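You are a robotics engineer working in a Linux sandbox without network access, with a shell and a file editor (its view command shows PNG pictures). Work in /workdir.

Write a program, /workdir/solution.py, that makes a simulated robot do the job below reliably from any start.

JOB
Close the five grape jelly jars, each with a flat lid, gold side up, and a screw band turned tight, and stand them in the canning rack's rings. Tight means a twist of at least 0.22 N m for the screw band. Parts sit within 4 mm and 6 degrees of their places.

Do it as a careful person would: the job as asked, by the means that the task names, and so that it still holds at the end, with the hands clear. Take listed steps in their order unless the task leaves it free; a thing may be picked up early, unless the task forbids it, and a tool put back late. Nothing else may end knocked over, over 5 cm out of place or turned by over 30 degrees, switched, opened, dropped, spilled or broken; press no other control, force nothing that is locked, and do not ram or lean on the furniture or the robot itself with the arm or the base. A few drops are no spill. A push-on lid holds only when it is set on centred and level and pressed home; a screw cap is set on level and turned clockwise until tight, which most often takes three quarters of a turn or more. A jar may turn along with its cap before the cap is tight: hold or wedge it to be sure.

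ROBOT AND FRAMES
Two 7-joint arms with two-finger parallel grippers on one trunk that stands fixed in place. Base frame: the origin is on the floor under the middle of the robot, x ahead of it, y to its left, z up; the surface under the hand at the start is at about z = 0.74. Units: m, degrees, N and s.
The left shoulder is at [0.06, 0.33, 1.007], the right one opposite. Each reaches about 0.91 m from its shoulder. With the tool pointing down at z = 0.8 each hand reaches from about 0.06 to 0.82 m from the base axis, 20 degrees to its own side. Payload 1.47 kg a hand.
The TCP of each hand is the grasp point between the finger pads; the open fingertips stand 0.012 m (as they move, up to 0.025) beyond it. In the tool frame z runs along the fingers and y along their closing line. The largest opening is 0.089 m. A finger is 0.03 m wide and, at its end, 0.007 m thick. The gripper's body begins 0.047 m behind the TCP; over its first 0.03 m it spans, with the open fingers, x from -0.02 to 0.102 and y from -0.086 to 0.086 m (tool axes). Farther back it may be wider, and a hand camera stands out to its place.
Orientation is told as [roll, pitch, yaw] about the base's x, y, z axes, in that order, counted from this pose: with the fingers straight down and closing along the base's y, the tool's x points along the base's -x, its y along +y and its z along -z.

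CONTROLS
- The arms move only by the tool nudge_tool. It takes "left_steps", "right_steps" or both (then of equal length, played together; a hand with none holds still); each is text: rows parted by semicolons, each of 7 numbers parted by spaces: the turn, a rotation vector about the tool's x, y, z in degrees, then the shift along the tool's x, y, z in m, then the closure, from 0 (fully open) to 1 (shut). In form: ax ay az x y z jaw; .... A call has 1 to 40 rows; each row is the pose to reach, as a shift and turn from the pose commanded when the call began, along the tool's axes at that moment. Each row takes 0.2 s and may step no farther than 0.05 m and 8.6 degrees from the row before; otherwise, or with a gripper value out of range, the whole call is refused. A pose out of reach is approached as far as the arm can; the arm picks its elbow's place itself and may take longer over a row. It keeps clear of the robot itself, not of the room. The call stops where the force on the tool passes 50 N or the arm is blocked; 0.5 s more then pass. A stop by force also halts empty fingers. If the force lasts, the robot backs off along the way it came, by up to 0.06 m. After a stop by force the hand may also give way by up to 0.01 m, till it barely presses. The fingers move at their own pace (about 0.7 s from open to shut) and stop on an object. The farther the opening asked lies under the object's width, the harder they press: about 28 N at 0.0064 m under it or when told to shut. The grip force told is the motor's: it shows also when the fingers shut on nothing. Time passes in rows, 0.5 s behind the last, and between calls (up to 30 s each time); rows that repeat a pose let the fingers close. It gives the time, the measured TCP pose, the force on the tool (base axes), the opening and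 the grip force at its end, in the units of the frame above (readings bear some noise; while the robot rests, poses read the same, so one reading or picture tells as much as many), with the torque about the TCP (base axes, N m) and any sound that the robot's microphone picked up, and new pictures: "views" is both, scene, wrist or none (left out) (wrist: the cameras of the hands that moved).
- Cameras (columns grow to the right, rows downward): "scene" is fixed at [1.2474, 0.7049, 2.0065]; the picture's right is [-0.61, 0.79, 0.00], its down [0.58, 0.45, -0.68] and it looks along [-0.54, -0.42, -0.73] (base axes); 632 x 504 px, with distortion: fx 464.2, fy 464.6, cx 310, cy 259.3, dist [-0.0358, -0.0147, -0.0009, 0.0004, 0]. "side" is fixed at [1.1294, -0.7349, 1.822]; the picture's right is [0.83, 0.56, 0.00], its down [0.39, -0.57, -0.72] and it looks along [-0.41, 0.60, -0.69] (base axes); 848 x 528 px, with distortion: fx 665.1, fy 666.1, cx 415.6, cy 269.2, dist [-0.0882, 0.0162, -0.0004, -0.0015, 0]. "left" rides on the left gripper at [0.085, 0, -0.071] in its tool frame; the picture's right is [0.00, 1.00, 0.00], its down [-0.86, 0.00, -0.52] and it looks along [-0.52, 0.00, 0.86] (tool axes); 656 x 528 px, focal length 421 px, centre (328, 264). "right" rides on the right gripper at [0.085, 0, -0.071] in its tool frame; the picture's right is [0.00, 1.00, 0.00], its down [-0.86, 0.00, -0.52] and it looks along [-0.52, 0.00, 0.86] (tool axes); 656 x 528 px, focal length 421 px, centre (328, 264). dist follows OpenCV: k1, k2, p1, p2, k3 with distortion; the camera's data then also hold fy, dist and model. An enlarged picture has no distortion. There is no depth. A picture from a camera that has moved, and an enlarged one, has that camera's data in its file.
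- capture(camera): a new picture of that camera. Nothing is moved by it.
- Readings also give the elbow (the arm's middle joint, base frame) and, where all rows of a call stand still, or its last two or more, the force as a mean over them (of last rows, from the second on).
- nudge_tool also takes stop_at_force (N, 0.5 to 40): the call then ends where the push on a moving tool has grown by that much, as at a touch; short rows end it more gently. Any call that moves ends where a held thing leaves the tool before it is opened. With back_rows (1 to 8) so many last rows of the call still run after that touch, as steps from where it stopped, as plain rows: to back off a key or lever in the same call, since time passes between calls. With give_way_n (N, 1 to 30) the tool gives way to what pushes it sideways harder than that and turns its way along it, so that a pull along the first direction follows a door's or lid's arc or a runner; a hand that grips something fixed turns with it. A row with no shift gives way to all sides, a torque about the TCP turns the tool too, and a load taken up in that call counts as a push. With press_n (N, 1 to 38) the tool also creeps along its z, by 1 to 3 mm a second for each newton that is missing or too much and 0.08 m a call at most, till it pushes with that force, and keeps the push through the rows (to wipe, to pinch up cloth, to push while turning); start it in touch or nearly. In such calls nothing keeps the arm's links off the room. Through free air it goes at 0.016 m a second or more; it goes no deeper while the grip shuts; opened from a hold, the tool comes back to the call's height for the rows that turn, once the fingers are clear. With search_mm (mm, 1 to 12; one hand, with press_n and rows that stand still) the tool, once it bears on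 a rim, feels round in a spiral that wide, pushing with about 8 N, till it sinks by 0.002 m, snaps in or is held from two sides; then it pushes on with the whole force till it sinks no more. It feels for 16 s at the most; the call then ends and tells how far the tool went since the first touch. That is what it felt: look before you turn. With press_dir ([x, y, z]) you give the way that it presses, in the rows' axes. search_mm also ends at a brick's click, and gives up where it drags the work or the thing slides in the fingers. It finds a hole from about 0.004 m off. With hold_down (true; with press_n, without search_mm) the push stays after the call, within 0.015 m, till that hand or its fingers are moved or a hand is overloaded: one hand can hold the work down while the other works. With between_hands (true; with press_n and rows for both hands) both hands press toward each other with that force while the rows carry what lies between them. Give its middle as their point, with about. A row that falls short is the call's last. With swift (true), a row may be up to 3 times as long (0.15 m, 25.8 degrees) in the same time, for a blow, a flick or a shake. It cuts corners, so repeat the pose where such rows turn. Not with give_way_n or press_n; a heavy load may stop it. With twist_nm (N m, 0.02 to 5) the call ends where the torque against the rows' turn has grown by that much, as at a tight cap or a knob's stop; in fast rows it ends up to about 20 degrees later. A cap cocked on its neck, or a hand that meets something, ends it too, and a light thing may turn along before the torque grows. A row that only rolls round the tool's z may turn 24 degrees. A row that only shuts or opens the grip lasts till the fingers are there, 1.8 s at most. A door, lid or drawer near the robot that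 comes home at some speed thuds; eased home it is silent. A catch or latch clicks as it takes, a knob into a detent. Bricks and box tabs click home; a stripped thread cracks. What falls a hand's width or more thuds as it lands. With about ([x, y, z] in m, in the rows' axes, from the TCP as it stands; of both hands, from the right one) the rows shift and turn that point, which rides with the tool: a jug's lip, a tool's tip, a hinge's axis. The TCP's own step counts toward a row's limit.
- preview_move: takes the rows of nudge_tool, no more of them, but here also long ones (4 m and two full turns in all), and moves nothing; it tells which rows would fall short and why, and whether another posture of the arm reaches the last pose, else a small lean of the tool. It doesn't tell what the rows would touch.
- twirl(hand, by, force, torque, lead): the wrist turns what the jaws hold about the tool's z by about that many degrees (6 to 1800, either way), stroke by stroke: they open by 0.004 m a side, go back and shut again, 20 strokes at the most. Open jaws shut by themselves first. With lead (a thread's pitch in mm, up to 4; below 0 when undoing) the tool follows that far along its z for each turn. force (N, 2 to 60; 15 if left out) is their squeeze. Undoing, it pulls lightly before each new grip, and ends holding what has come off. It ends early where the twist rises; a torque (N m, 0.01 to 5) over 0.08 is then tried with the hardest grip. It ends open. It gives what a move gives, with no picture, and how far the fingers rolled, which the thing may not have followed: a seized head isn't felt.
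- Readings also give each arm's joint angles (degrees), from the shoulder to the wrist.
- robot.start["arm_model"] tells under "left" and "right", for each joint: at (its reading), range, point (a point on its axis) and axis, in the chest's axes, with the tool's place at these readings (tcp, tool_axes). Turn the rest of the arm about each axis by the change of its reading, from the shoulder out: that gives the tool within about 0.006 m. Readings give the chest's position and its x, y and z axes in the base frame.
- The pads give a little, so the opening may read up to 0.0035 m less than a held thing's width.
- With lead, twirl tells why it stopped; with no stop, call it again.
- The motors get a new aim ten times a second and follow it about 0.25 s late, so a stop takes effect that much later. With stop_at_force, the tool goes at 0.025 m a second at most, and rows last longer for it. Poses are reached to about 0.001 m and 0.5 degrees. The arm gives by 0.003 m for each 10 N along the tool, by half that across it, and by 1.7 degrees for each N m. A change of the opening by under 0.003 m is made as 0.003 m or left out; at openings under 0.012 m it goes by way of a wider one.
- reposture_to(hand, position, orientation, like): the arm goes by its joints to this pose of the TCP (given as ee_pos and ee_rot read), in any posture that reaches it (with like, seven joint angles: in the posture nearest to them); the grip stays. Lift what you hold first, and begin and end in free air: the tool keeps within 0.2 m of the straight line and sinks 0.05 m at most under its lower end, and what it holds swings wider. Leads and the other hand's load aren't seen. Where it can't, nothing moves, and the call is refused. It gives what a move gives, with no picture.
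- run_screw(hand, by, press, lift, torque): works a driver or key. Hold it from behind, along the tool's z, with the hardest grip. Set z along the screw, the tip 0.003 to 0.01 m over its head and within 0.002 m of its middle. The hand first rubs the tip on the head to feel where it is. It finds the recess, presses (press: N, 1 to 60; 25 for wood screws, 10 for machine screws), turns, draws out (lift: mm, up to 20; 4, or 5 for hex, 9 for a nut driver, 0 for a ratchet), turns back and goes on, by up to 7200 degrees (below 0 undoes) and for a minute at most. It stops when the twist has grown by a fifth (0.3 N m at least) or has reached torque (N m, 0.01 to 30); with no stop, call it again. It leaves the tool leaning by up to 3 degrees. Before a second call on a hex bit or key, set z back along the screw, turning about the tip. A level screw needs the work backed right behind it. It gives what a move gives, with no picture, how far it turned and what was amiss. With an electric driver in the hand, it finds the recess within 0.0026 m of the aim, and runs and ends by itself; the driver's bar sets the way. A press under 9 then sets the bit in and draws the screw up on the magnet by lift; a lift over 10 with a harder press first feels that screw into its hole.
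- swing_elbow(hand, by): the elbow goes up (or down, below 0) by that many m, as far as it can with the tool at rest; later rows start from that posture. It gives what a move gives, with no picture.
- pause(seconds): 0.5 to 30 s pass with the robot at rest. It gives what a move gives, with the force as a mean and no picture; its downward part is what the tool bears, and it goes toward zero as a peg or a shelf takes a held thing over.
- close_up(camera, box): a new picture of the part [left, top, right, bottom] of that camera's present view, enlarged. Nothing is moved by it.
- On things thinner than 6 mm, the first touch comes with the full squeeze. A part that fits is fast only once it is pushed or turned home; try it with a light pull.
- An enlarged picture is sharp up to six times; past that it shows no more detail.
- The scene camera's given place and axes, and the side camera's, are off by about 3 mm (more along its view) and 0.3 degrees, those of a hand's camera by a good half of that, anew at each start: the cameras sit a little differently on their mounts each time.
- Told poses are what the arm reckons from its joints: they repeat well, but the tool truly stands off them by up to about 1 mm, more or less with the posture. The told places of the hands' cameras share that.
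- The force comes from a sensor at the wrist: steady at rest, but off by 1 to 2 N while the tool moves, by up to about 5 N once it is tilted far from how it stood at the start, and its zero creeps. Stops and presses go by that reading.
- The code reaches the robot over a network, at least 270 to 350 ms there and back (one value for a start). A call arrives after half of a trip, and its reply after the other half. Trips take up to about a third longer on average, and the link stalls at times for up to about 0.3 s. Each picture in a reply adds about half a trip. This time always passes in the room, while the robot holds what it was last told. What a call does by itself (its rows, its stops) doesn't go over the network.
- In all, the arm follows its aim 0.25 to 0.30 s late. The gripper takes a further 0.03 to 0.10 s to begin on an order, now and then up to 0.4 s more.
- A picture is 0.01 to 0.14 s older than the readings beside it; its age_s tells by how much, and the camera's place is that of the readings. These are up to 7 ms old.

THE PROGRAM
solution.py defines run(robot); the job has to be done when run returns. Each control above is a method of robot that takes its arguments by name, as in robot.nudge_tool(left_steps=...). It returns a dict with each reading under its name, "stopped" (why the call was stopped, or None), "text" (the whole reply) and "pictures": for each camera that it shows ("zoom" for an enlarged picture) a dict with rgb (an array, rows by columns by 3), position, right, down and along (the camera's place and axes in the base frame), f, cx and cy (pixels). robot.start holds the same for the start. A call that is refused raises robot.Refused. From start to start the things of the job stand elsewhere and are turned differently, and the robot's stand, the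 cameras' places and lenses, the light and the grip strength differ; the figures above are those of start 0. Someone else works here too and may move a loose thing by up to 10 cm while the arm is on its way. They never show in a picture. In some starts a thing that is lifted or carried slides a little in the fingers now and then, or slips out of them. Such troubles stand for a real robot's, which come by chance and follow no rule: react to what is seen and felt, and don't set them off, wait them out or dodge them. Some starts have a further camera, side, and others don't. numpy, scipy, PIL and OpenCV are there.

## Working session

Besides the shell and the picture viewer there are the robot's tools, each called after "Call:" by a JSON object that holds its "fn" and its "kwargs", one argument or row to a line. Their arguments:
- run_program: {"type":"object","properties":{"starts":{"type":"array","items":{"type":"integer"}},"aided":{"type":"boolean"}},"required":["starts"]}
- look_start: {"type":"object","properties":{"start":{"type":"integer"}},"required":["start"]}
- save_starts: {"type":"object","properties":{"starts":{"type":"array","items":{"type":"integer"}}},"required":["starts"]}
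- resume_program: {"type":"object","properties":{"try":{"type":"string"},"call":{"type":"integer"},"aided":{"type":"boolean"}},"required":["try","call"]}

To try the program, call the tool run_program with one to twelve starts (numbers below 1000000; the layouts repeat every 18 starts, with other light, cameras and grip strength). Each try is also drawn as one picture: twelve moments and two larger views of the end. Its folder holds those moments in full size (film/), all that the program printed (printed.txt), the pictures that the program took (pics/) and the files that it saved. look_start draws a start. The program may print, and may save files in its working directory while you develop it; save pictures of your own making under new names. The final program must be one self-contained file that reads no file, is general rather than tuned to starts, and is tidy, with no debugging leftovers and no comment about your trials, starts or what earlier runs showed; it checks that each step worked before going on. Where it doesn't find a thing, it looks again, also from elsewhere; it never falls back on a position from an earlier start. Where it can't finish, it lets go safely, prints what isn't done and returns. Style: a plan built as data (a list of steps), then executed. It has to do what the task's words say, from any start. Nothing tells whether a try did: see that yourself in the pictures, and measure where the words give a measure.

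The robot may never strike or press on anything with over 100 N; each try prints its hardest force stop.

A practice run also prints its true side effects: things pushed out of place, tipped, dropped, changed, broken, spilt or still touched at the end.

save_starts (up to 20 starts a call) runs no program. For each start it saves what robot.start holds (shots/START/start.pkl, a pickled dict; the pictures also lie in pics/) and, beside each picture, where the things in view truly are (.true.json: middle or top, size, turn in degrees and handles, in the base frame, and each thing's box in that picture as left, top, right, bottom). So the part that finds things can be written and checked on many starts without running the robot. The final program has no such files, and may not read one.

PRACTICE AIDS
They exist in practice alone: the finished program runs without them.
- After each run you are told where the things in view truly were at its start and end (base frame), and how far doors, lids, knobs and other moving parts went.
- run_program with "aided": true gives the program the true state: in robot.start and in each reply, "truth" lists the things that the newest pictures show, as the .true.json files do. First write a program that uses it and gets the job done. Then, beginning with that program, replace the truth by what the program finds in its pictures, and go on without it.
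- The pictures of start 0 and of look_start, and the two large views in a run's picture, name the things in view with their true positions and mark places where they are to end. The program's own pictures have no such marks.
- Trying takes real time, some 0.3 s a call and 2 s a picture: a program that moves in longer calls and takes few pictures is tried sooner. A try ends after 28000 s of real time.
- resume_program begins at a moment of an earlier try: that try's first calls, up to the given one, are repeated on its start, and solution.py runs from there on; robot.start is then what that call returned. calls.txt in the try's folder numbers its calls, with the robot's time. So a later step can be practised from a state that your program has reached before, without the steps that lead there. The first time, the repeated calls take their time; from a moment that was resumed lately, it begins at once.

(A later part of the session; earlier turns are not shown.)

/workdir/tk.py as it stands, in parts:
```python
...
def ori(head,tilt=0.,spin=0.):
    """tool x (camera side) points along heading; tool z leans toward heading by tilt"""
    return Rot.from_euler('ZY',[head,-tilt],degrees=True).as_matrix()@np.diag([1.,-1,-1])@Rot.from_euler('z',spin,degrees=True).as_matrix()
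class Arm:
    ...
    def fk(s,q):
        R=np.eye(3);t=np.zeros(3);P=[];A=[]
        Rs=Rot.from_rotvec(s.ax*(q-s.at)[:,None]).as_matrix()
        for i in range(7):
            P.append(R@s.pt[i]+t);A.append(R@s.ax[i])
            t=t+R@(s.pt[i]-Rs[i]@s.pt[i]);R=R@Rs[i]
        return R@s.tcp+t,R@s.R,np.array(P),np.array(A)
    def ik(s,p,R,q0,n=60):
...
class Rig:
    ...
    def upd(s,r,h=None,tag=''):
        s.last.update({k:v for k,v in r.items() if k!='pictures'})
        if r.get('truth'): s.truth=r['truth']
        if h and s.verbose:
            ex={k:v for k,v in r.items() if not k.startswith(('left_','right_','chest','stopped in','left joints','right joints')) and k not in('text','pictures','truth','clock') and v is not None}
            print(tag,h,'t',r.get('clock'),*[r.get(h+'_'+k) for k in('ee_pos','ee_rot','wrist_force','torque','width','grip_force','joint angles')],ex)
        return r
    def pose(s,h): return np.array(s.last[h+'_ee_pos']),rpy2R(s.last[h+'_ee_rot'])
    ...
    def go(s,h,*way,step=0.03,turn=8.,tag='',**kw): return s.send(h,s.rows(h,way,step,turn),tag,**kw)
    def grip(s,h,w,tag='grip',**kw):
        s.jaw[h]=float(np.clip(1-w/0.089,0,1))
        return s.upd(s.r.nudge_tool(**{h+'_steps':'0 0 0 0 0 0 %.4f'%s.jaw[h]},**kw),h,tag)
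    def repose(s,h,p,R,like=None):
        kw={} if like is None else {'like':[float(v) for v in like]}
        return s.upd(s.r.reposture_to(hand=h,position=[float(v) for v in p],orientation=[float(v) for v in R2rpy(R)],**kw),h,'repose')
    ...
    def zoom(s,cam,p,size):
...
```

```bash
cd /workdir; cut -c1-200 runs/005_start0/printed.txt | head -44
```

```text
 right t 81.2 [0.4795, 0.1392, 0.8499] [-0.1, 0.1, -150.2] [0.2, 0.0, 0.0] [0.02, -0.01, -0.04] 0.0656 27.6 [37.7, 38.3, 14.0, 83.6, -9.9, 59.3, 24.1] {}
press right t 82.7 [0.4799, 0.1394, 0.8499] [-0.2, 0.5, -150.1] [-2.9, -2.7, 11.1] [-0.01, -0.04, -0.02] 0.0656 27.5 [37.7, 38.1, 14.0, 84.0, -10.0, 58.6, 24.1] {}
    [('grape', [0.48, 0.14, 0.788], 11.0, 0), ('flat ', [0.481, 0.14, 0.836], -88.0, 0), ('screw', [0.48, 0.14, 0.837], -90.0, 0)]
turn right t 84.6 [0.4801, 0.1404, 0.8496] [0.0, 0.2, -170.7] [-3.2, -1.9, 9.4] [-0.01, -0.01, 0.03] 0.0656 27.9 [40.7, 38.1, 10.1, 83.3, -7.3, 59.0, 43.2] {}
    [('grape', [0.48, 0.141, 0.788], 9.0, 0), ('flat ', [0.481, 0.141, 0.836], -91.0, 0), ('screw', [0.48, 0.141, 0.837], -110.0, 0)]
turn right t 86.5 [0.4808, 0.1411, 0.8492] [-0.2, 0.1, 168.3] [-0.7, 1.7, 8.0] [-0.1, 0.01, 0.01] 0.0656 27.6 [43.7, 38.0, 6.1, 83.2, -4.4, 58.7, 62.5] {}
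    [('grape', [0.481, 0.142, 0.788], 3.0, 0), ('flat ', [0.481, 0.142, 0.836], -96.0, 0), ('screw', [0.481, 0.142, 0.837], -131.0, 0)]
turn right t 88.2 [0.4807, 0.141, 0.8487] [-0.1, 0.1, 147.2] [-1.8, -0.7, 10.1] [-0.05, 0.01, 0.04] 0.0656 27.3 [46.6, 38.0, 2.2, 83.0, -1.6, 58.8, 81.9] {}
    [('grape', [0.481, 0.142, 0.788], 3.0, 0), ('flat ', [0.481, 0.142, 0.836], -96.0, 0), ('screw', [0.481, 0.142, 0.836], -152.0, 0)]
turn right t 89.9 [0.481, 0.1406, 0.8482] [-0.2, 0.0, 126.2] [-1.3, -0.1, 8.6] [-0.01, -0.03, 0.04] 0.0656 28.0 [49.5, 38.0, -1.8, 83.2, 1.3, 58.7, 101.2] {}
    [('grape', [0.481, 0.142, 0.788], 2.0, 0), ('flat ', [0.482, 0.142, 0.836], -98.0, 0), ('screw', [0.481, 0.141, 0.836], -173.0, 0)]
turn right t 91.6 [0.4809, 0.1405, 0.8478] [-0.1, -0.2, 105.1] [-1.1, -0.4, 8.7] [0.0, -0.05, 0.04] 0.0656 28.0 [52.4, 38.1, -5.7, 83.3, 4.2, 58.6, 120.7] {}
    [('grape', [0.481, 0.142, 0.788], 2.0, 0), ('flat ', [0.482, 0.142, 0.836], -98.0, 0), ('screw', [0.481, 0.142, 0.836], 166.0, 0)]
turn right t 93.3 [0.4807, 0.1406, 0.8472] [-0.2, -0.1, 84.2] [-1.4, 0.4, 8.1] [0.04, 0.05, 0.03] 0.0656 27.4 [55.5, 38.3, -9.7, 83.3, 6.9, 58.7, 140.1] {}
    [('grape', [0.481, 0.142, 0.788], 2.0, 0), ('flat ', [0.482, 0.142, 0.836], -98.0, 0), ('screw', [0.481, 0.142, 0.835], 145.0, 0)]
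turn right t 95.0 [0.4805, 0.1406, 0.8468] [-0.1, -0.2, 63.1] [-2.3, -0.8, 9.9] [-0.05, -0.03, 0.03] 0.0656 28.0 [58.4, 38.8, -13.6, 83.2, 9.8, 59.0, 159.5] {}
    [('grape', [0.481, 0.142, 0.788], 2.0, 0), ('flat ', [0.482, 0.142, 0.836], -98.0, 0), ('screw', [0.481, 0.142, 0.835], 124.0, 0)]
turn right t 96.8 [0.4803, 0.1407, 0.8464] [-0.1, -0.1, 42.5] [-1.3, 0.4, 8.2] [-0.04, -0.07, 0.02] 0.0656 27.5 [64.5, 40.2, -22.1, 82.9, 16.2, 59.9, 176.6] {}
    [('grape', [0.481, 0.142, 0.788], 2.0, 0), ('flat ', [0.482, 0.142, 0.836], -98.0, 0), ('screw', [0.481, 0.142, 0.834], 103.0, 0)]
grip right t 98.8 [0.4803, 0.1407, 0.8462] [0.0, -0.1, 42.4] [0.1, -0.3, 0.0] [0.03, 0.01, -0.01] 0.0797 0.0 [67.1, 40.9, -25.8, 82.8, 19.1, 60.5, 175.0] {}
 right t 101.6 [0.4799, 0.1389, 0.8395] [0.5, 0.0, -147.6] [-0.1, -0.2, 0.0] [0.02, 0.0, -0.02] 0.0797 0.0 [43.4, 38.5, 6.5, 83.9, -5.4, 57.9, 18.9] {}
grip right t 103.7 [0.4797, 0.139, 0.8399] [0.3, 0.0, -147.7] [-1.0, 1.4, 0.0] [0.04, 0.07, 0.0] 0.0651 27.4 [43.3, 38.5, 6.6, 84.0, -5.2, 57.9, 18.9] {}
turn right t 105.3 [0.4825, 0.1401, 0.8395] [0.3, 0.4, -169.0] [-0.9, 0.9, 9.2] [-0.2, -0.11, 0.03] 0.0651 27.6 [46.3, 38.7, 2.5, 83.5, -2.5, 57.6, 38.6] {}
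    [('grape', [0.485, 0.141, 0.788], -5.0, 0), ('flat ', [0.486, 0.141, 0.836], -105.0, 0), ('screw', [0.485, 0.141, 0.834], 82.0, 0)]
turn right t 107.0 [0.4826, 0.1404, 0.8391] [0.2, 0.5, 170.3] [0.2, 1.5, 9.2] [-0.18, 0.02, 0.04] 0.0651 27.4 [49.2, 38.9, -1.3, 83.2, 0.3, 57.8, 57.8] {}
    [('grape', [0.485, 0.141, 0.788], -6.0, 0), ('flat ', [0.486, 0.141, 0.836], -106.0, 0), ('screw', [0.485, 0.141, 0.834], 61.0, 0)]
turn right t 108.8 [0.4829, 0.1405, 0.8389] [-0.2, 0.5, 149.0] [1.2, 2.2, 8.5] [-0.01, -0.02, 0.03] 0.0651 27.4 [52.1, 38.9, -5.1, 83.4, 3.3, 57.5, 77.3] {}
    [('grape', [0.486, 0.141, 0.788], -7.0, 1), ('flat ', [0.486, 0.14, 0.836], -107.0, 1), ('screw', [0.485, 0.14, 0.834], 40.0, 1)]
turn right t 110.5 [0.4831, 0.1404, 0.8386] [-0.4, 0.3, 128.0] [1.4, 2.0, 10.2] [-0.08, 0.14, 0.02] 0.0651 27.6 [54.8, 39.2, -8.9, 83.4, 6.3, 57.6, 96.5] {}
    [('grape', [0.486, 0.14, 0.788], -8.0, 1), ('flat ', [0.486, 0.139, 0.836], -108.0, 1), ('screw', [0.485, 0.139, 0.834], 19.0, 1)]
turn right t 112.2 [0.4835, 0.1406, 0.8383] [-0.5, 0.2, 107.2] [1.8, 1.3, 10.3] [-0.09, 0.06, 0.02] 0.0651 27.8 [57.7, 39.6, -12.8, 83.3, 9.1, 57.8, 115.7] {}
    [('grape', [0.486, 0.14, 0.789], -10.0, 1), ('flat ', [0.485, 0.139, 0.836], -109.0, 1), ('screw', [0.485, 0.139, 0.833], -2.0, 1)]
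turn right t 114.0 [0.4844, 0.1399, 0.838] [-0.4, -0.2, 86.0] [2.2, 0.3, 8.8] [0.01, 0.06, 0.04] 0.0648 27.1 [60.3, 40.0, -16.6, 83.4, 12.2, 57.9, 135.0] {}
    [('grape', [0.486, 0.139, 0.789], -11.0, 1), ('flat ', [0.485, 0.138, 0.836], -111.0, 1), ('screw', [0.485, 0.138, 0.833], -23.0, 1)]
turn right t 115.8 [0.4846, 0.1396, 0.8377] [-0.5, -0.6, 64.9] [2.9, 1.3, 9.4] [-0.01, -0.05, 0.04] 0.0651 27.7 [63.2, 40.4, -20.5, 83.8, 15.2, 57.8, 154.3] {}
    [('grape', [0.486, 0.139, 0.789], -12.0, 2), ('flat ', [0.485, 0.138, 0.837], -111.0, 2), ('screw', [0.484, 0.138, 0.833], -44.0, 2)]
turn right t 117.5 [0.4847, 0.1389, 0.8373] [-0.3, -0.8, 44.0] [3.3, 0.4, 10.2] [0.04, 0.07, 0.03] 0.0651 27.8 [65.9, 41.1, -24.3, 83.8, 18.2, 58.2, 173.6] {}
    [('grape', [0.485, 0.138, 0.789], -13.0, 2), ('flat ', [0.485, 0.138, 0.837], -113.0, 2), ('screw', [0.484, 0.138, 0.832], -65.0, 2)]
grip right t 119.5 [0.485, 0.1385, 0.8372] [0.0, -0.8, 43.8] [-0.3, -0.3, 0.1] [0.05, -0.04, 0.0] 0.0799 0.1 [65.7, 41.1, -24.2, 83.8, 18.4, 58.3, 173.6] {}
 right t 122.4 [0.48, 0.1384, 0.8292] [0.7, -0.1, -145.6] [-0.2, -0.3, -0.1] [0.04, -0.02, -0.01] 0.0799 0.0 [42.1, 39.5, 8.3, 84.2, -7.1, 57.0, 18.0] {}
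grip right t 124.6 [0.4801, 0.1381, 0.8295] [0.7, 0.0, -145.8] [1.4, -0.4, 0.1] [-0.14, -0.12, 0.01] 0.0645 28.1 [42.1, 39.4, 8.3, 84.5, -7.1, 56.8, 18.2] {}
turn right t 126.1 [0.4797, 0.1406, 0.8288] [0.7, 0.3, -166.4] [-0.8, -1.7, 9.2] [-0.12, 0.11, 0.03] 0.0645 27.5 [45.2, 39.6, 4.4, 83.9, -4.2, 56.8, 37.3] {}
    [('grape', [0.485, 0.142, 0.788], -15.0, 0), ('flat ', [0.485, 0.143, 0.836], -112.0, 0), ('screw', [0.485, 0.142, 0.831], -87.0, 0)]
turn right t 127.8 [0.4803, 0.1416, 0.8285] [0.4, 0.6, 172.6] [-0.1, 0.6, 8.9] [-0.21, 0.1, 0.03] 0.0645 27.7 [48.1, 39.6, 0.5, 83.9, -1.2, 56.5, 56.6] {}
```

```bash
cd /workdir; cat > e3.py <<'E'
import pickle
def run(robot):
    g=Rig(robot); g.verbose=False
    out={}
    for h,sg in(('left',1),('right',-1)):
        a=Arm(robot.start,h)
        p=np.array([0.45,0.33*sg,1.0]); R=ori(0)
        q,e=a.ik(p,R,np.radians([0,0,0,100,0,80,0.]))
        g.repose(h,p,R,np.degrees(q))
    c=robot.start['pictures']['side']
    P=np.array([0.62,-0.1,0.95]); v=P-c['position']; v/=np.linalg.norm(v)
    r=np.cross(v,[0,0,1]); r/=np.linalg.norm(r); z=np.cross(v,r)
    a=Arm(robot.start,'right')
    for nm,x in(('front',-v),('side',r)):
        R=np.array([x,np.cross(z,x),z]).T
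        q,e=a.ik(P,R,np.radians([0,0,0,100,0,80,0.])); print(q,e)
        g.repose('right',P,R,np.degrees(q))
        for w in(0.089,0.064):
            g.grip('right',w)
            out[nm,w]=(g.zoom('side',P-0.06*z,0.22),g.pose('right'),g.last['right_width'])
    g.repose('right',[0.45,-0.33,1.0],ori(0),[0,-16,0,128,0,68,0])
    g.verbose=True
    for i,(p,R) in enumerate([([0.66,0.18,0.95],ori(0,31)),([0.62,0.18,0.93],ori(-90,0)),([0.62,0.18,0.93],ori(0,0))]):
        g.go('left',(p,R))
        out['rack',i]=g.zoom('left',[0.669,0.177,0.755],0.25)
    J=np.array([0.59,0.371,0.844]); R=ori(0)
    g.go('left',(J+[0,0,0.06],R))
    out['jar']=g.zoom('left',J-[0,0,0.02],0.1)
    for d in(0.017,0.013,0.009,0.005,0.0,-0.005,-0.015,-0.03):
        g.go('left',(J+[0,0,d],R,0.15),step=0.01)
        g.grip('left',0.05,tag=str(d))
        g.grip('left',0.075,tag='')
    pickle.dump(out,open('geo.pkl','wb'))
E
cat tk.py e3.py > solution.py
```

```text
(no output)
```

Call:
{"fn": "run_program", "kwargs": {
  "starts": [0]
}}

```text
start 0: the program ran to its end; ended at 74 s after 45 calls; force stops 0; side effects: none; picture: runs/006_start0/film.png
truly, at the start (base frame, m): canning rack middle [0.669, 0.177, 0.771], turned -92.0 degrees; grape jelly jar middle [0.499, 0.5, 0.796], turned 160.0 degrees; flat lid middle [0.67, -0.005, 0.758], turned -90.0 degrees; grape jelly jar middle [0.59, 0.371, 0.796], turned 11.0 degrees; flat lid middle [0.67, -0.095, 0.758], turned -90.0 degrees; grape jelly jar middle [0.61, 0.47, 0.796], turned -90.0 degrees; flat lid middle [0.67, -0.185, 0.758], turned -90.0 degrees; grape jelly jar middle [0.729, 0.579, 0.796], turned -150.0 degrees; flat lid middle [0.751, -0.05, 0.758], turned -90.0 degrees; grape jelly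 jar middle [0.688, 0.39, 0.796], turned -98.0 degrees; flat lid middle [0.751, -0.14, 0.758], turned -90.0 degrees; screw band middle [0.508, -0.005, 0.757], turned -90.0 degrees; screw band middle [0.508, -0.095, 0.757], turned -90.0 degrees; screw band middle [0.508, -0.185, 0.757], turned -90.0 degrees; screw band middle [0.588, -0.05, 0.757], turned -90.0 degrees; screw band middle [0.588, -0.18, 0.757], turned 177.0 degrees
truly, at the end (base frame, m): canning rack middle [0.669, 0.177, 0.771], turned -92.0 degrees; grape jelly jar middle [0.499, 0.5, 0.796], turned 160.0 degrees; flat lid middle [0.67, -0.005, 0.758], turned -90.0 degrees; grape jelly jar middle [0.59, 0.37, 0.796], turned 11.0 degrees; flat lid middle [0.67, -0.095, 0.758], turned -90.0 degrees; grape jelly jar middle [0.61, 0.47, 0.796], turned -90.0 degrees; flat lid middle [0.67, -0.185, 0.758], turned -90.0 degrees; grape jelly jar middle [0.729, 0.579, 0.796], turned -150.0 degrees; flat lid middle [0.751, -0.05, 0.758], turned -90.0 degrees; grape jelly jar middle [0.688, 0.39, 0.796], turned -98.0 degrees; flat lid middle [0.751, -0.14, 0.758], turned -90.0 degrees; screw band middle [0.508, -0.005, 0.757], turned -90.0 degrees; screw band middle [0.508, -0.095, 0.757], turned -90.0 degrees; screw band middle [0.508, -0.185, 0.757], turned -90.0 degrees; screw band middle [0.588, -0.05, 0.757], turned -90.0 degrees; screw band middle [0.588, -0.18, 0.757], turned 177.0 degrees
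0] 0.0589 22.5 [-8.1, 19.1, 4.0, 112.1, -2.0, 48.5, -2.9] {}
 left t 52.7 [0.5898, 0.3709, 0.8535] [-0.2, 0.3, -179.9] [-0.4, 0.1, -0.1] [-0.01, -0.05, 0.0] 0.0756 0.0 [-8.1, 19.1, 4.0, 112.1, -2.0, 48.5, -2.9] {}
 left t 53.8 [0.5902, 0.3708, 0.8481] [0.1, -0.1, 179.5] [-0.1, 0.3, 0.0] [-0.05, -0.02, 0.01] 0.0756 0.1 [-8.3, 19.9, 4.1, 111.8, -1.7, 48.4, -3.7] {}
0.005 left t 56.0 [0.5903, 0.3708, 0.8484] [0.1, -0.1, 179.6] [0.0, 0.3, -0.2] [-0.06, -0.07, 0.03] 0.0589 28.0 [-8.3, 19.9, 4.1, 111.8, -1.7, 48.5, -3.7] {}
 left t 57.3 [0.5903, 0.3708, 0.8484] [0.1, -0.1, 179.6] [-0.2, 0.3, -0.2] [-0.04, -0.04, 0.01] 0.0753 0.2 [-8.3, 19.9, 4.1, 111.8, -1.7, 48.5, -3.7] {}
 left t 58.5 [0.5901, 0.3718, 0.8441] [0.1, -0.1, -179.9] [0.0, 0.2, -0.2] [-0.02, 0.0, 0.0] 0.0753 0.1 [-8.3, 20.2, 4.0, 112.1, -1.7, 47.9, -3.3] {}
0.0 left t 60.0 [0.5907, 0.3709, 0.8458] [0.0, 0.0, -179.9] [-0.3, 0.0, 2.6] [0.03, 0.03, -0.01] 0.0589 22.5 [-8.2, 20.2, 4.0, 111.9, -1.8, 48.1, -3.1] {}
 left t 61.3 [0.5897, 0.3714, 0.8443] [0.0, 0.0, -179.9] [-0.1, 0.1, -0.3] [-0.02, -0.02, 0.0] 0.0756 0.0 [-8.2, 20.1, 4.0, 112.2, -1.8, 47.8, -3.1] {}
 left t 62.5 [0.5903, 0.3712, 0.8389] [0.0, 0.0, -179.9] [0.2, 0.0, -0.1] [0.01, 0.03, 0.0] 0.0756 0.1 [-8.1, 20.7, 4.0, 112.3, -1.9, 47.1, -3.0] {}
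-0.005 left t 63.8 [0.5903, 0.3711, 0.8387] [0.0, 0.0, -179.9] [0.3, 0.2, 0.0] [0.02, 0.09, -0.01] 0.0621 28.2 [-8.1, 20.7, 4.0, 112.3, -1.9, 47.1, -3.0] {}
 left t 65.2 [0.5903, 0.371, 0.8387] [0.0, 0.0, -179.9] [0.0, 0.1, -0.1] [-0.01, 0.0, 0.0] 0.0748 0.1 [-8.1, 20.7, 4.0, 112.3, -1.9, 47.1, -3.0] {}
 left t 66.3 [0.5897, 0.3708, 0.8293] [0.0, -0.1, -179.9] [0.0, 0.3, 0.0] [-0.04, 0.0, 0.02] 0.0748 0.0 [-8.1, 21.6, 3.9, 112.8, -2.0, 45.7, -2.9] {}
-0.015 left t 67.6 [0.5898, 0.3709, 0.8297] [0.0, 0.0, -179.9] [0.4, 0.8, 0.0] [-0.07, -0.01, 0.01] 0.0624 27.8 [-8.0, 21.6, 3.9, 112.8, -2.0, 45.7, -2.9] {}
 left t 69.1 [0.5898, 0.3709, 0.8296] [0.0, 0.0, -179.9] [-0.1, 0.2, -0.2] [-0.03, 0.0, 0.01] 0.0753 0.1 [-8.0, 21.6, 3.9, 112.8, -2.0, 45.7, -2.9] {}
 left t 70.5 [0.5902, 0.371, 0.8141] [0.0, 0.0, -179.9] [0.3, 0.2, -0.2] [-0.03, 0.05, 0.01] 0.0753 0.0 [-8.0, 23.2, 3.8, 113.3, -2.2, 43.6, -2.8] {}
-0.03 left t 71.8 [0.5901, 0.371, 0.814] [0.0, 0.0, -179.9] [0.9, 0.9, 0.0] [-0.11, -0.01, 0.03] 0.0624 27.4 [-7.9, 23.2, 3.8, 113.3, -2.2, 43.6, -2.7] {}
 left t 73.3 [0.5902, 0.371, 0.814] [0.0, 0.0, 179.6] [0.0, 0.2, -0.1] [-0.02, -0.01, 0.0] 0.0753 0.1 [-8.0, 23.2, 3.9, 113.3, -2.2, 43.6, -3.2] {}
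```

```bash
cd /workdir; ls . runs/006_start0; grep -E '^-?0\.' runs/006_start0/printed.txt | cut -c1-130
cat > geo.py <<'E'
import pickle,numpy as np,cv2
o=pickle.load(open('runs/006_start0/geo.pkl','rb'))
def proj(c,P):
    v=(P-c['position'])@np.array([c['right'],c['down'],c['along']]).T
    return np.stack([c['cx']+c['f']*v[...,0]/v[...,2],c['cy']+c['f']*v[...,1]/v[...,2]],-1)
tiles=[]
for nm,w in (('front',0.089),('front',0.064),('side',0.064)):
    c,(p,R),wd=o[nm,w]
    a,b=np.meshgrid(np.arange(-110,110,1/3)*1e-3,np.arange(-180,40,1/3)*1e-3)
    ax=R[:,1] if nm=='front' else R[:,0]
    uv=proj(c,p+a[...,None]*ax+b[...,None]*R[:,2]).astype(np.float32)
    im=cv2.remap(c['rgb'],uv[...,0],uv[...,1],cv2.INTER_LINEAR)
    im=(255*(im/255.)**0.6).astype(np.uint8)
    for k in range(-100,110,20):
        cv2.line(im,((k+110)*3,0),((k+110)*3,660),(0,255,0),1); cv2.putText(im,str(k),((k+110)*3,12),0,0.4,(255,0,0))
    for k in range(-160,40,20):
        cv2.line(im,(0,(k+180)*3),(660,(k+180)*3),(0,255,0),1); cv2.putText(im,str(k),(0,(k+180)*3),0,0.4,(255,0,0))
    tiles.append(im)
cv2.imwrite('v/a.png',np.hstack(tiles)[...,::-1])
cv2.imwrite('v/b.png',np.vstack([np.hstack([o['rack',0]['rgb'],o['rack',1]['rgb']]),np.hstack([o['rack',2]['rgb'],o['jar']['rgb']])])[...,::-1])
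E
python3 geo.py
```

```text
.:
e1.py
e2.py
e3.py
mont.py
pics
runs
shots
solution.py
start0
summ.py
tk.py
v

runs/006_start0:
calls.txt
film
film.png
geo.pkl
pics
printed.txt
solution.py
0.017 left t 42.8 [0.5901, 0.3712, 0.861] [0.0, -0.1, -179.9] [-0.2, 1.0, 0.4] [0.0, -0.05, 0.01] 0.0589 24.0 [-8.2, 18.7, 4.1, 11
0.013 left t 47.4 [0.5902, 0.3711, 0.8569] [0.1, -0.1, -179.9] [0.1, 0.8, -0.1] [-0.09, 0.0, 0.0] 0.0589 28.0 [-8.3, 19.1, 4.1, 11
0.009 left t 51.4 [0.5898, 0.371, 0.8535] [-0.2, 0.3, -179.9] [-0.3, 1.0, 0.1] [-0.08, -0.04, 0.0] 0.0589 22.5 [-8.1, 19.1, 4.0, 1
0.005 left t 56.0 [0.5903, 0.3708, 0.8484] [0.1, -0.1, 179.6] [0.0, 0.3, -0.2] [-0.06, -0.07, 0.03] 0.0589 28.0 [-8.3, 19.9, 4.1, 
0.0 left t 60.0 [0.5907, 0.3709, 0.8458] [0.0, 0.0, -179.9] [-0.3, 0.0, 2.6] [0.03, 0.03, -0.01] 0.0589 22.5 [-8.2, 20.2, 4.0, 111
-0.005 left t 63.8 [0.5903, 0.3711, 0.8387] [0.0, 0.0, -179.9] [0.3, 0.2, 0.0] [0.02, 0.09, -0.01] 0.0621 28.2 [-8.1, 20.7, 4.0, 1
-0.015 left t 67.6 [0.5898, 0.3709, 0.8297] [0.0, 0.0, -179.9] [0.4, 0.8, 0.0] [-0.07, -0.01, 0.01] 0.0624 27.8 [-8.0, 21.6, 3.9, 
-0.03 left t 71.8 [0.5901, 0.371, 0.814] [0.0, 0.0, -179.9] [0.9, 0.9, 0.0] [-0.11, -0.01, 0.03] 0.0624 27.4 [-7.9, 23.2, 3.8, 113
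```

View /workdir/v/a.png

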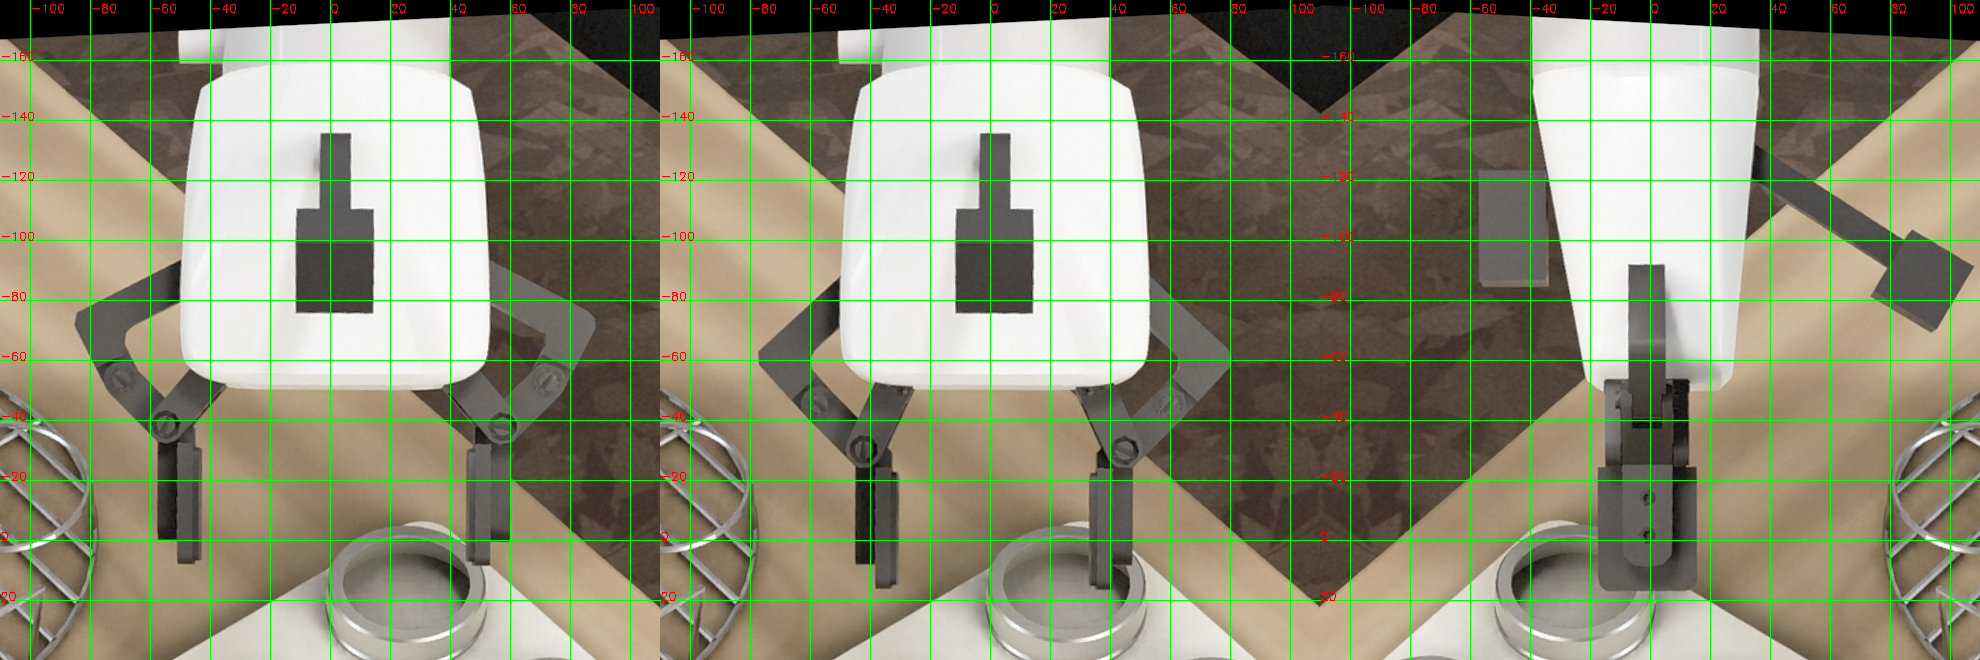

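View /workdir/v/b.png

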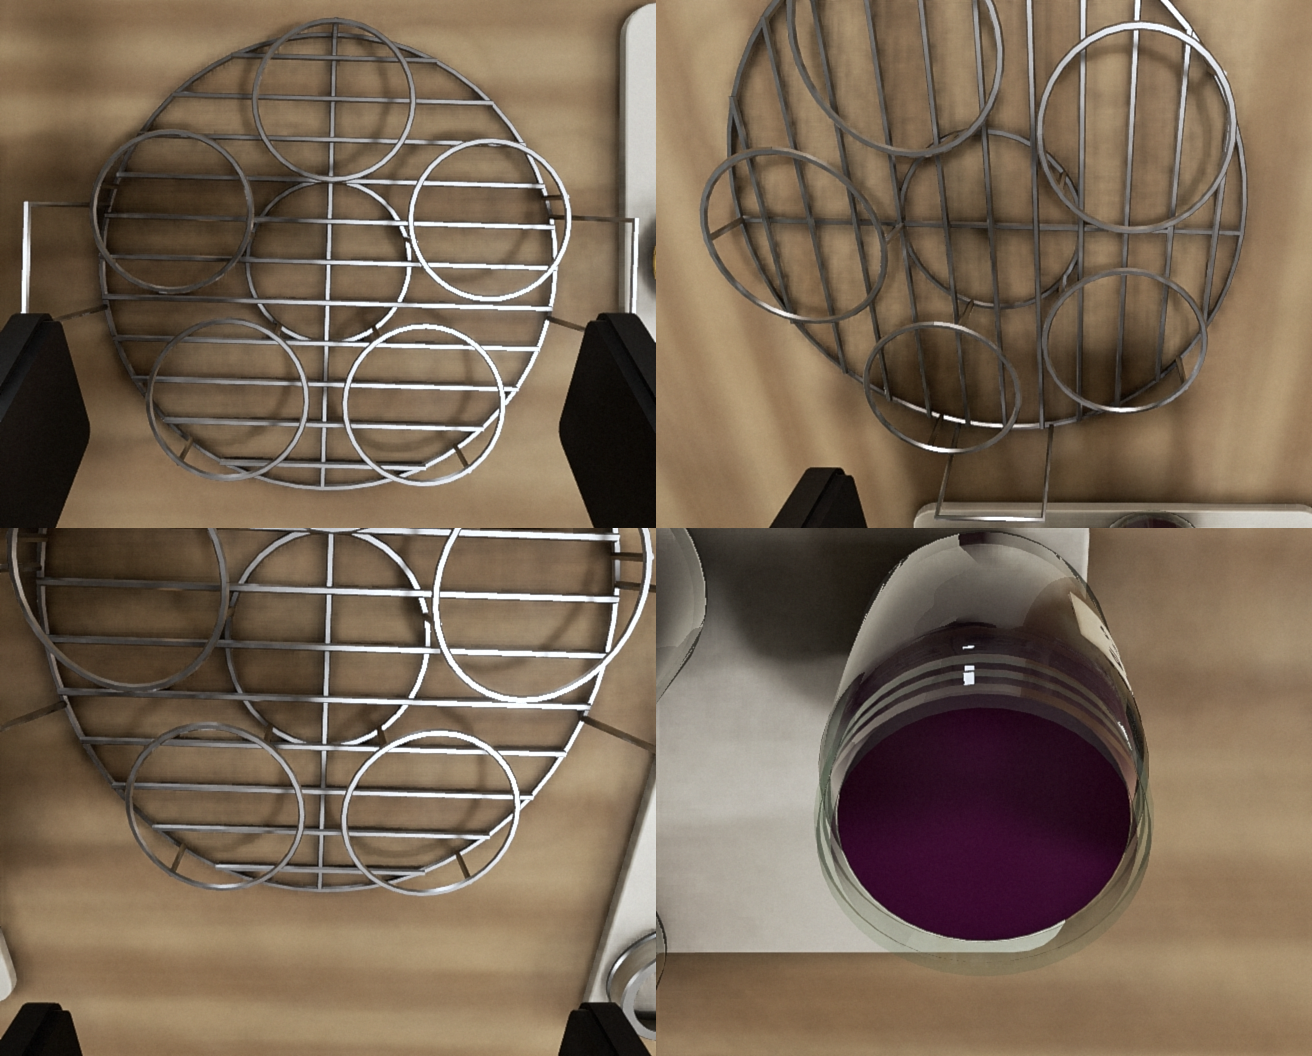

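```bash
cd /workdir; cat > side.py <<'E'
import pickle
from tk import *
s=pickle.load(open('shots/0/start.pkl','rb'))
a=Arm(s,'left')
p,R,P,A=a.fk(np.zeros(7)); print('zero',p.round(4),R.round(3),P.round(4),A.round(3),sep='\n')
a2=Arm(s,'right');p,R,P,A=a2.fk(np.zeros(7)); print('zero',p.round(4),R.round(3),P.round(4),A.round(3),sep='\n')
def ik2(a,p,R,q,fix):
    for it in range(80):
        pp,RR,P,A=a.fk(q)
        e=np.r_[p-pp,0.3*Rot.from_matrix(R@RR.T).as_rotvec()]
        J=np.r_[np.cross(A,pp-P).T,0.3*A.T]; J[:,fix]=0
        dq=J.T@np.linalg.solve(J@J.T+1e-5*np.eye(6),e); dq*=min(1,0.3/max(abs(dq).max(),1e-9))
        q=np.clip(q+dq,a.rng[:,0]+.05,a.rng[:,1]-.05)
        if np.linalg.norm(e)<1e-4: break
    return q,np.linalg.norm(e)
rs=np.random.RandomState(0)
for arm,W,head in((a,[0.48,0.14,0.785],-20),(a,[0.43,0.10,0.785],-20),(a2,[0.48,0.14,0.785],20)):
  print(W,head)
  for j3 in(-90,-45,0,45,90):
    seen=set()
    for k in range(25):
        q=rs.uniform(a.rng[:,0],a.rng[:,1])*0.7; q[2]=np.radians(j3)
        q,e=ik2(arm,np.array(W),ori(head,85),q,2)
        if e<1e-3:
            key=tuple((np.degrees(q)/10).round())
            if key in seen: continue
            seen.add(key); P=arm.fk(q)[2]
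            if P[3][2]>1.0: print('  ',np.degrees(q).round(0),'elbow',P[3].round(2),'wrist',P[5].round(2))
E
python3 side.py
```

```text
zero
[-0.0409  0.3301  1.8895]
[[-1.  0.  0.]
 [-0. -1.  0.]
 [ 0.  0.  1.]]
[[ 0.0601  0.33    1.0071]
 [ 0.0601  0.33    1.0071]
 [ 0.0601  0.33    1.3001]
 [ 0.1126  0.33    1.3001]
 [ 0.0352  0.33    1.6426]
 [ 0.0352  0.33    1.6426]
 [-0.0408  0.33    1.7397]]
[[ 0.  0. -1.]
 [-0.  1.  0.]
 [-0. -0. -1.]
 [-0.  1. -0.]
 [-0. -0. -1.]
 [-0.  1. -0.]
 [-0. -0. -1.]]
zero
[-0.0409 -0.3299  1.8893]
[[-1. -0.  0.]
 [ 0. -1.  0.]
 [ 0.  0.  1.]]
[[ 0.0601 -0.33    1.0071]
 [ 0.0601 -0.33    1.0071]
 [ 0.0601 -0.33    1.3001]
 [ 0.1126 -0.3299  1.3001]
 [ 0.0351 -0.3301  1.6425]
 [ 0.0351 -0.3301  1.6425]
 [-0.0409 -0.33    1.7395]]
[[ 0.  0.  1.]
 [ 0.  1.  0.]
 [ 0.  0.  1.]
 [-0.  1.  0.]
 [-0. -0.  1.]
 [ 0.  1.  0.]
 [ 0.  0.  1.]]
[0.48, 0.14, 0.785] -20
[0.43, 0.1, 0.785] -20
[0.48, 0.14, 0.785] 20
   [  62.   44.    0.  118. -136.   71.  167.] elbow [ 0.17 -0.12  1.18] wrist [0.26 0.04 0.88]
   [ 65.  71.   0.  99.  47. -78.  -8.] elbow [ 0.18 -0.06  1.05] wrist [0.24 0.06 0.73]
   [  16.   59.   45.  121. -159.   91.  142.] elbow [ 0.31 -0.22  1.13] wrist [0.27 0.01 0.87]
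```

```bash
cd /workdir; cat > geo2.py <<'E'
import pickle,numpy as np,cv2
from scipy.optimize import minimize
from scipy.ndimage import map_coordinates
o=pickle.load(open('runs/006_start0/geo.pkl','rb'))
def proj(c,P):
    v=(P-c['position'])@np.array([c['right'],c['down'],c['along']]).T
    return np.stack([c['cx']+c['f']*v[...,0]/v[...,2],c['cy']+c['f']*v[...,1]/v[...,2]],-1)
t=np.linspace(0,2*np.pi,90,endpoint=False); U=np.c_[np.cos(t),np.sin(t),0*t]
cams=[o['rack',i] for i in range(3)]
def feat(c,s):
    im=c['rgb'].astype(np.float32)+5
    f=(im[...,2]-im[...,0])/im.sum(-1)
    return cv2.GaussianBlur(f,(0,0),s)-cv2.GaussianBlur(f,(0,0),12)
def rings(x):
    cx,cy,yaw,Rc,r,z=x
    return np.vstack([[cx+Rc*np.cos(yaw+k*2*np.pi/5),cy+Rc*np.sin(yaw+k*2*np.pi/5),z]+r*U for k in range(5)])
def score(P,F):
    s=0
    for c,f in zip(cams,F):
        uv=proj(c,P); s+=map_coordinates(f,[uv[:,1],uv[:,0]],order=1).mean()
    return -s
def fit(fun,x,sc):
    for s in(5,3,1.5):
        F=[feat(c,s) for c in cams]
        x=minimize(lambda y:score(fun(y*sc),F),x/sc,method='Nelder-Mead',options=dict(initial_simplex=x/sc+np.r_[np.zeros((1,len(x))),np.eye(len(x))],xatol=.01,fatol=1e-6,maxfev=4000)).x*sc
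    return x
x=fit(rings,np.array([0.669,0.177,-0.035,0.074,0.037,0.77]),np.array([.001,.001,.01,.001,.001,.002]));print('rings',x.round(4),np.degrees(x[2]))
allp=[rings(x)]
for r in(0.111,0.04):
    f=lambda y:y[:3]+y[3]*U
    y=fit(f,np.array([0.669,0.177,0.742,r]),np.ones(4)*.001);print('circle',y.round(4)); allp.append(f(y))
ex=np.array([np.cos(x[2]),np.sin(x[2]),0]);ey=np.array([-ex[1],ex[0],0])
def bars(y):
    out=[]
    for k in range(-5,6):
        d=k*y[0]; L=np.sqrt(0.11**2-d*d)
        out.append([x[0],x[1],y[1]]+d*ex+np.linspace(-L,L,30)[:,None]*ey)
    return np.vstack(out)
y=fit(bars,np.array([0.02,0.744]),np.array([.0002,.001]));print('bars',y.round(4));allp.append(bars(y))
tiles=[]
for c in cams:
    im=c['rgb'].copy()
    for u,v in proj(c,np.vstack(allp)): cv2.circle(im,(int(round(u)),int(round(v))),1,(0,255,0),-1)
    tiles.append(im)
cv2.imwrite('v/a.png',np.hstack(tiles)[...,::-1])
c=o['jar']; im=c['rgb'].astype(float); m=((im[...,1]<0.3*im[...,0])&(im[...,1]<0.45*im[...,2])).astype(np.uint8)
m=cv2.morphologyEx(m,cv2.MORPH_OPEN,np.ones((5,5)))
k=max(cv2.findContours(m,0,1)[0],key=cv2.contourArea)[:,0].astype(float)
d=np.c_[(k[:,0]-c['cx'])/c['f'],(k[:,1]-c['cy'])/c['f'],np.ones(len(k))]@np.array([c['right'],c['down'],c['along']])
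for z in(0.83,0.834,0.838,0.842):
    P=c['position']+d*((z-c['position'][2])/d[:,2])[:,None]; A=np.c_[2*P[:,:2],np.ones(len(P))]; s=np.linalg.lstsq(A,(P[:,:2]**2).sum(1),rcond=None)[0]
    print(z,s[:2].round(4),np.sqrt(s[2]+s[0]**2+s[1]**2).round(4))
E
python3 geo2.py
```

```text
rings [ 0.6691  0.1778 -0.0246  0.0756  0.0357  0.7674] -1.407565813366714
circle [0.6691 0.1778 0.7378 0.1133]
circle [0.6691 0.1779 0.7388 0.0404]
bars [0.0202 0.7401]
0.83 [0.5819 0.3717] 0.0208
0.834 [0.5845 0.3717] 0.0202
0.838 [0.5871 0.3717] 0.0197
0.842 [0.5897 0.3717] 0.0191
```

View /workdir/v/a.png

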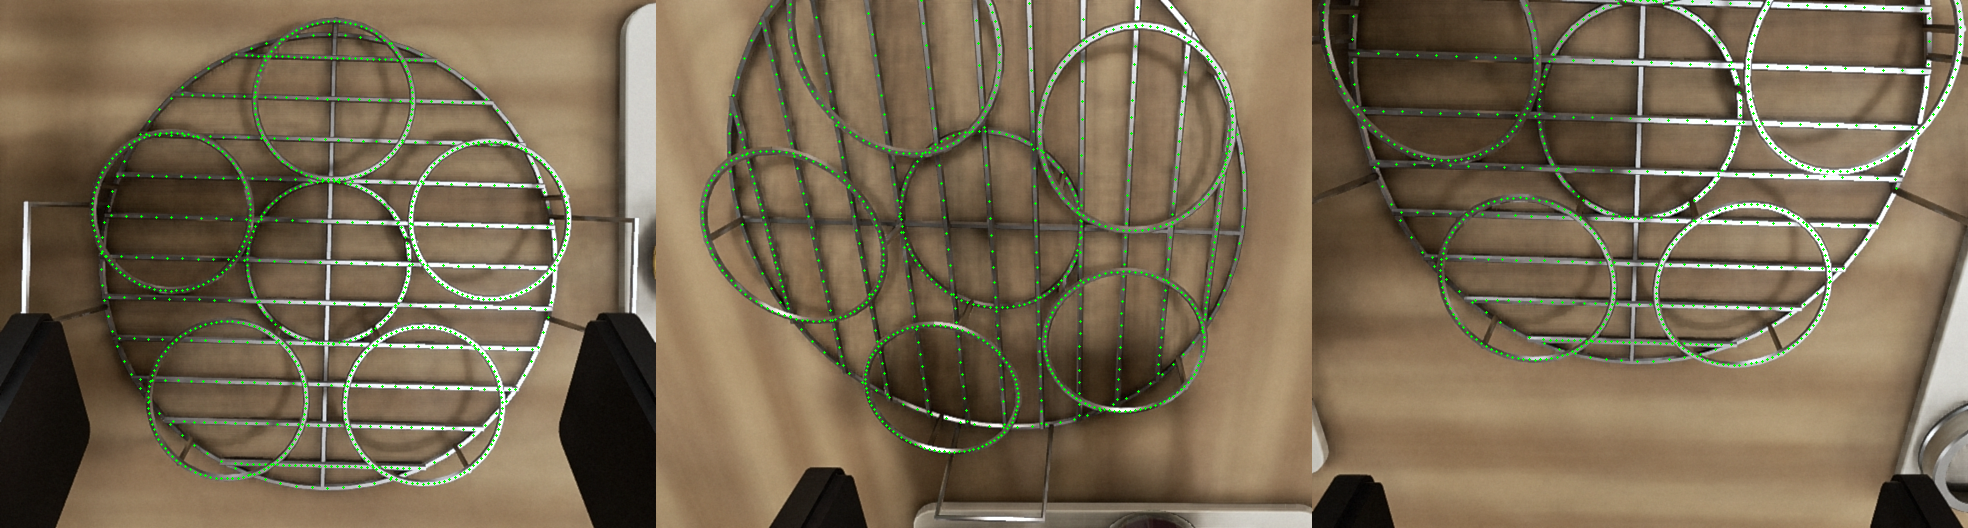

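```bash
cd /workdir; cat > side.py <<'E'
import pickle
from tk import *
s=pickle.load(open('shots/0/start.pkl','rb'))
def wrap(q): return (q+np.pi)%(2*np.pi)-np.pi
def sols(side,p,R):
    """enumerate by the angle of joint 7 and the elbow's swivel root"""
    a=Arm(s,side); out=[]
    rs=np.random.RandomState(0)
    for j7 in (-165,-150,-135,-120,120,135,150,165):
      seen=set()
      for k in range(8):
        q=np.radians([rs.uniform(-60,60),45,rs.uniform(-60,60),140,rs.uniform(-180,180),80,j7])
        for it in range(50):
            pp,RR,P,A=a.fk(q)
            e=np.r_[p-pp,0.3*Rot.from_matrix(R@RR.T).as_rotvec()]
            J=np.r_[np.cross(A,pp-P).T,0.3*A.T]; J[:,6]=0
            dq=J.T@np.linalg.solve(J@J.T+1e-5*np.eye(6),e); dq*=min(1,0.4/max(abs(dq).max(),1e-9))
            q=q+dq
            if np.linalg.norm(e)<1e-4: break
        q=wrap(q)
        if np.linalg.norm(e)<1e-3 and (q>a.rng[:,0]).all() and (q<a.rng[:,1]).all() and q[1]>0 and abs(q[2])<1.9:
            key=tuple((np.degrees(q)/10).round())
            if key in seen: continue
            seen.add(key)
            if P[3][2]>1.05: print('  ',np.degrees(q).round(0),'elbow',P[3].round(2),'wrist',P[5].round(2))
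for side,W,head in(('left',[0.48,0.14,0.785],-45),('left',[0.48,0.14,0.785],-20),('left',[0.48,0.14,0.785],0),('left',[0.43,0.07,0.785],-20),('left',[0.43,0.07,0.785],0),('right',[0.48,0.14,0.785],0),('right',[0.48,0.14,0.785],20)):
    print(side,W,head); sols(side,np.array(W),ori(head,85))
E
python3 side.py
```

```text
left [0.48, 0.14, 0.785] -45
   [  47.   39.  -34.  154.  154.  101. -165.] elbow [0.23 0.19 1.21] wrist [0.3  0.3  0.88]
   [  68.   51.  -46.  156.  169.  107. -150.] elbow [0.19 0.11 1.16] wrist [0.28 0.28 0.87]
   [-61.  58.  51. 147. 124.  52. 150.] elbow [0.23 0.54 1.14] wrist [0.34 0.34 0.87]
   [-33.  38.  31. 150. 131.  73. 165.] elbow [0.26 0.43 1.21] wrist [0.32 0.32 0.88]
left [0.48, 0.14, 0.785] -20
   [  60.   34.  -23.  157. -161.   89. -165.] elbow [0.18 0.16 1.22] wrist [0.25 0.2  0.88]
   [  87.   45.  -40.  155. -151.   81. -150.] elbow [0.11 0.1  1.18] wrist [0.24 0.19 0.87]
   [ 105.   61.  -49.  153. -144.   70. -135.] elbow [0.03 0.06 1.12] wrist [0.23 0.17 0.86]
   [-61.  75.  50. 154. 147.  75. 120.] elbow [0.24 0.57 1.05] wrist [0.27 0.28 0.84]
   [-47.  59.  47. 156. 155.  85. 135.] elbow [0.27 0.5  1.13] wrist [0.27 0.27 0.86]
   [-30.  45.  40. 157. 165.  91. 150.] elbow [0.28 0.42 1.18] wrist [0.27 0.26 0.87]
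left [0.48, 0.14, 0.785] 0
   [  89.   41.  -36.  148. -124.   67. -165.] elbow [0.1  0.11 1.2 ] wrist [0.24 0.12 0.88]
   [ 115.   65.  -56.  144. -118.   42. -150.] elbow [-0.02  0.06  1.1 ] wrist [0.24 0.1  0.87]
   [ -18.   53.   47.  154. -163.  110.  150.] elbow [0.31 0.37 1.16] wrist [0.24 0.18 0.87]
   [   3.   40.   36.  153. -148.  103.  165.] elbow [0.28 0.29 1.2 ] wrist [0.24 0.16 0.88]
left [0.43, 0.07, 0.785] -20
   [  83.   35.  -24.  154. -140.   81. -165.] elbow [0.11 0.13 1.22] wrist [0.2  0.13 0.88]
   [ 112.   50.  -45.  152. -133.   65. -150.] elbow [0.   0.08 1.17] wrist [0.19 0.12 0.87]
   [ 129.   70.  -55.  149. -129.   47. -135.] elbow [-0.09  0.08  1.08] wrist [0.18 0.1  0.86]
   [-27.  61.  47. 158. 169. 102. 135.] elbow [0.32 0.42 1.12] wrist [0.22 0.2  0.86]
   [   9.   38.   32.  158. -164.  101.  165.] elbow [0.27 0.27 1.21] wrist [0.21 0.17 0.88]
left [0.43, 0.07, 0.785] 0
   [ -14.   73.   55.  152. -169.  127.  135.] elbow [0.35 0.36 1.06] wrist [0.19 0.12 0.86]
   [  -4.   60.   53.  151. -151.  121.  150.] elbow [0.33 0.3  1.13] wrist [0.19 0.11 0.87]
   [  16.   44.   41.  148. -133.  108.  165.] elbow [0.27 0.23 1.19] wrist [0.19 0.09 0.88]
right [0.48, 0.14, 0.785] 0
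   [  21.   72.   54.  109. -147.  110.  135.] elbow [ 0.31 -0.19  1.07] wrist [0.24 0.09 0.86]
   [  45.   55.   27.  106. -123.   92.  150.] elbow [ 0.23 -0.13  1.14] wrist [0.24 0.1  0.87]
right [0.48, 0.14, 0.785] 20
   [ 114.   72.  -58.  112. -116.   32. -165.] elbow [-0.02 -0.05  1.07] wrist [0.25 0.08 0.88]
   [   9.   66.   51.  122. -166.   94.  135.] elbow [ 0.33 -0.25  1.1 ] wrist [0.27 0.01 0.86]
   [  26.   52.   35.  120. -151.   87.  150.] elbow [ 0.28 -0.19  1.15] wrist [0.27 0.02 0.87]
   [  56.   44.    6.  118. -138.   74.  165.] elbow [ 0.19 -0.13  1.18] wrist [0.26 0.04 0.88]
```

```bash
cd /workdir; cat > e4.py <<'E'
def run(robot):
    g=Rig(robot); h='right'
    g.upd(robot.pause(seconds=0.5),h); g.jaw[h]=1
    W=np.array([0.48,0.1392,0.74])
    def tr():
        print('   ',[(x['name'][:5],x['centre'],x['yaw'],x['tilt']) for x in g.truth if np.linalg.norm(np.array(x['centre'][:2])-W[:2])<.04])
    hd=-20; R=ori(hd,87); d=R[:,2]
    g.repose('left',[0.52,0.30,1.0],R,[-30,45,40,157,165,91,150])
    H=W+[0,0,0.04]-0.006*d
    g.go('left',(H-0.07*d+[0,0,0.12],R))
    g.go('left',(H-0.07*d,R),views='both')
    g.go('left',(H,R),stop_at_force=10,views='wrist')
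    g.grip('left',0,views='wrist'); tr()
    g.zoom('side',W+[0,0,0.08],0.3)
    for k in range(7):
        p,_=g.pose(h)
        g.grip(h,0.076)
        g.go(h,(np.r_[W[:2],p[2]],ori(hd+42)),turn=15)
        g.grip(h,0)
        for i in range(4):
            p,R=g.pose(h)
            r=g.go(h,(p-[0,0,0.00035],R@Rot.from_euler('z',21,degrees=True).as_matrix()),turn=7,twist_nm=0.4,views='wrist',tag='turn'); tr()
            print('      left',g.last['left_wrist_force'],g.last['left_torque'])
            if r['stopped']: break
        if r['stopped']: break
    g.zoom('side',W+[0,0,0.08],0.3)
E
cat tk.py e4.py > solution.py
```

```text
(no output)
```

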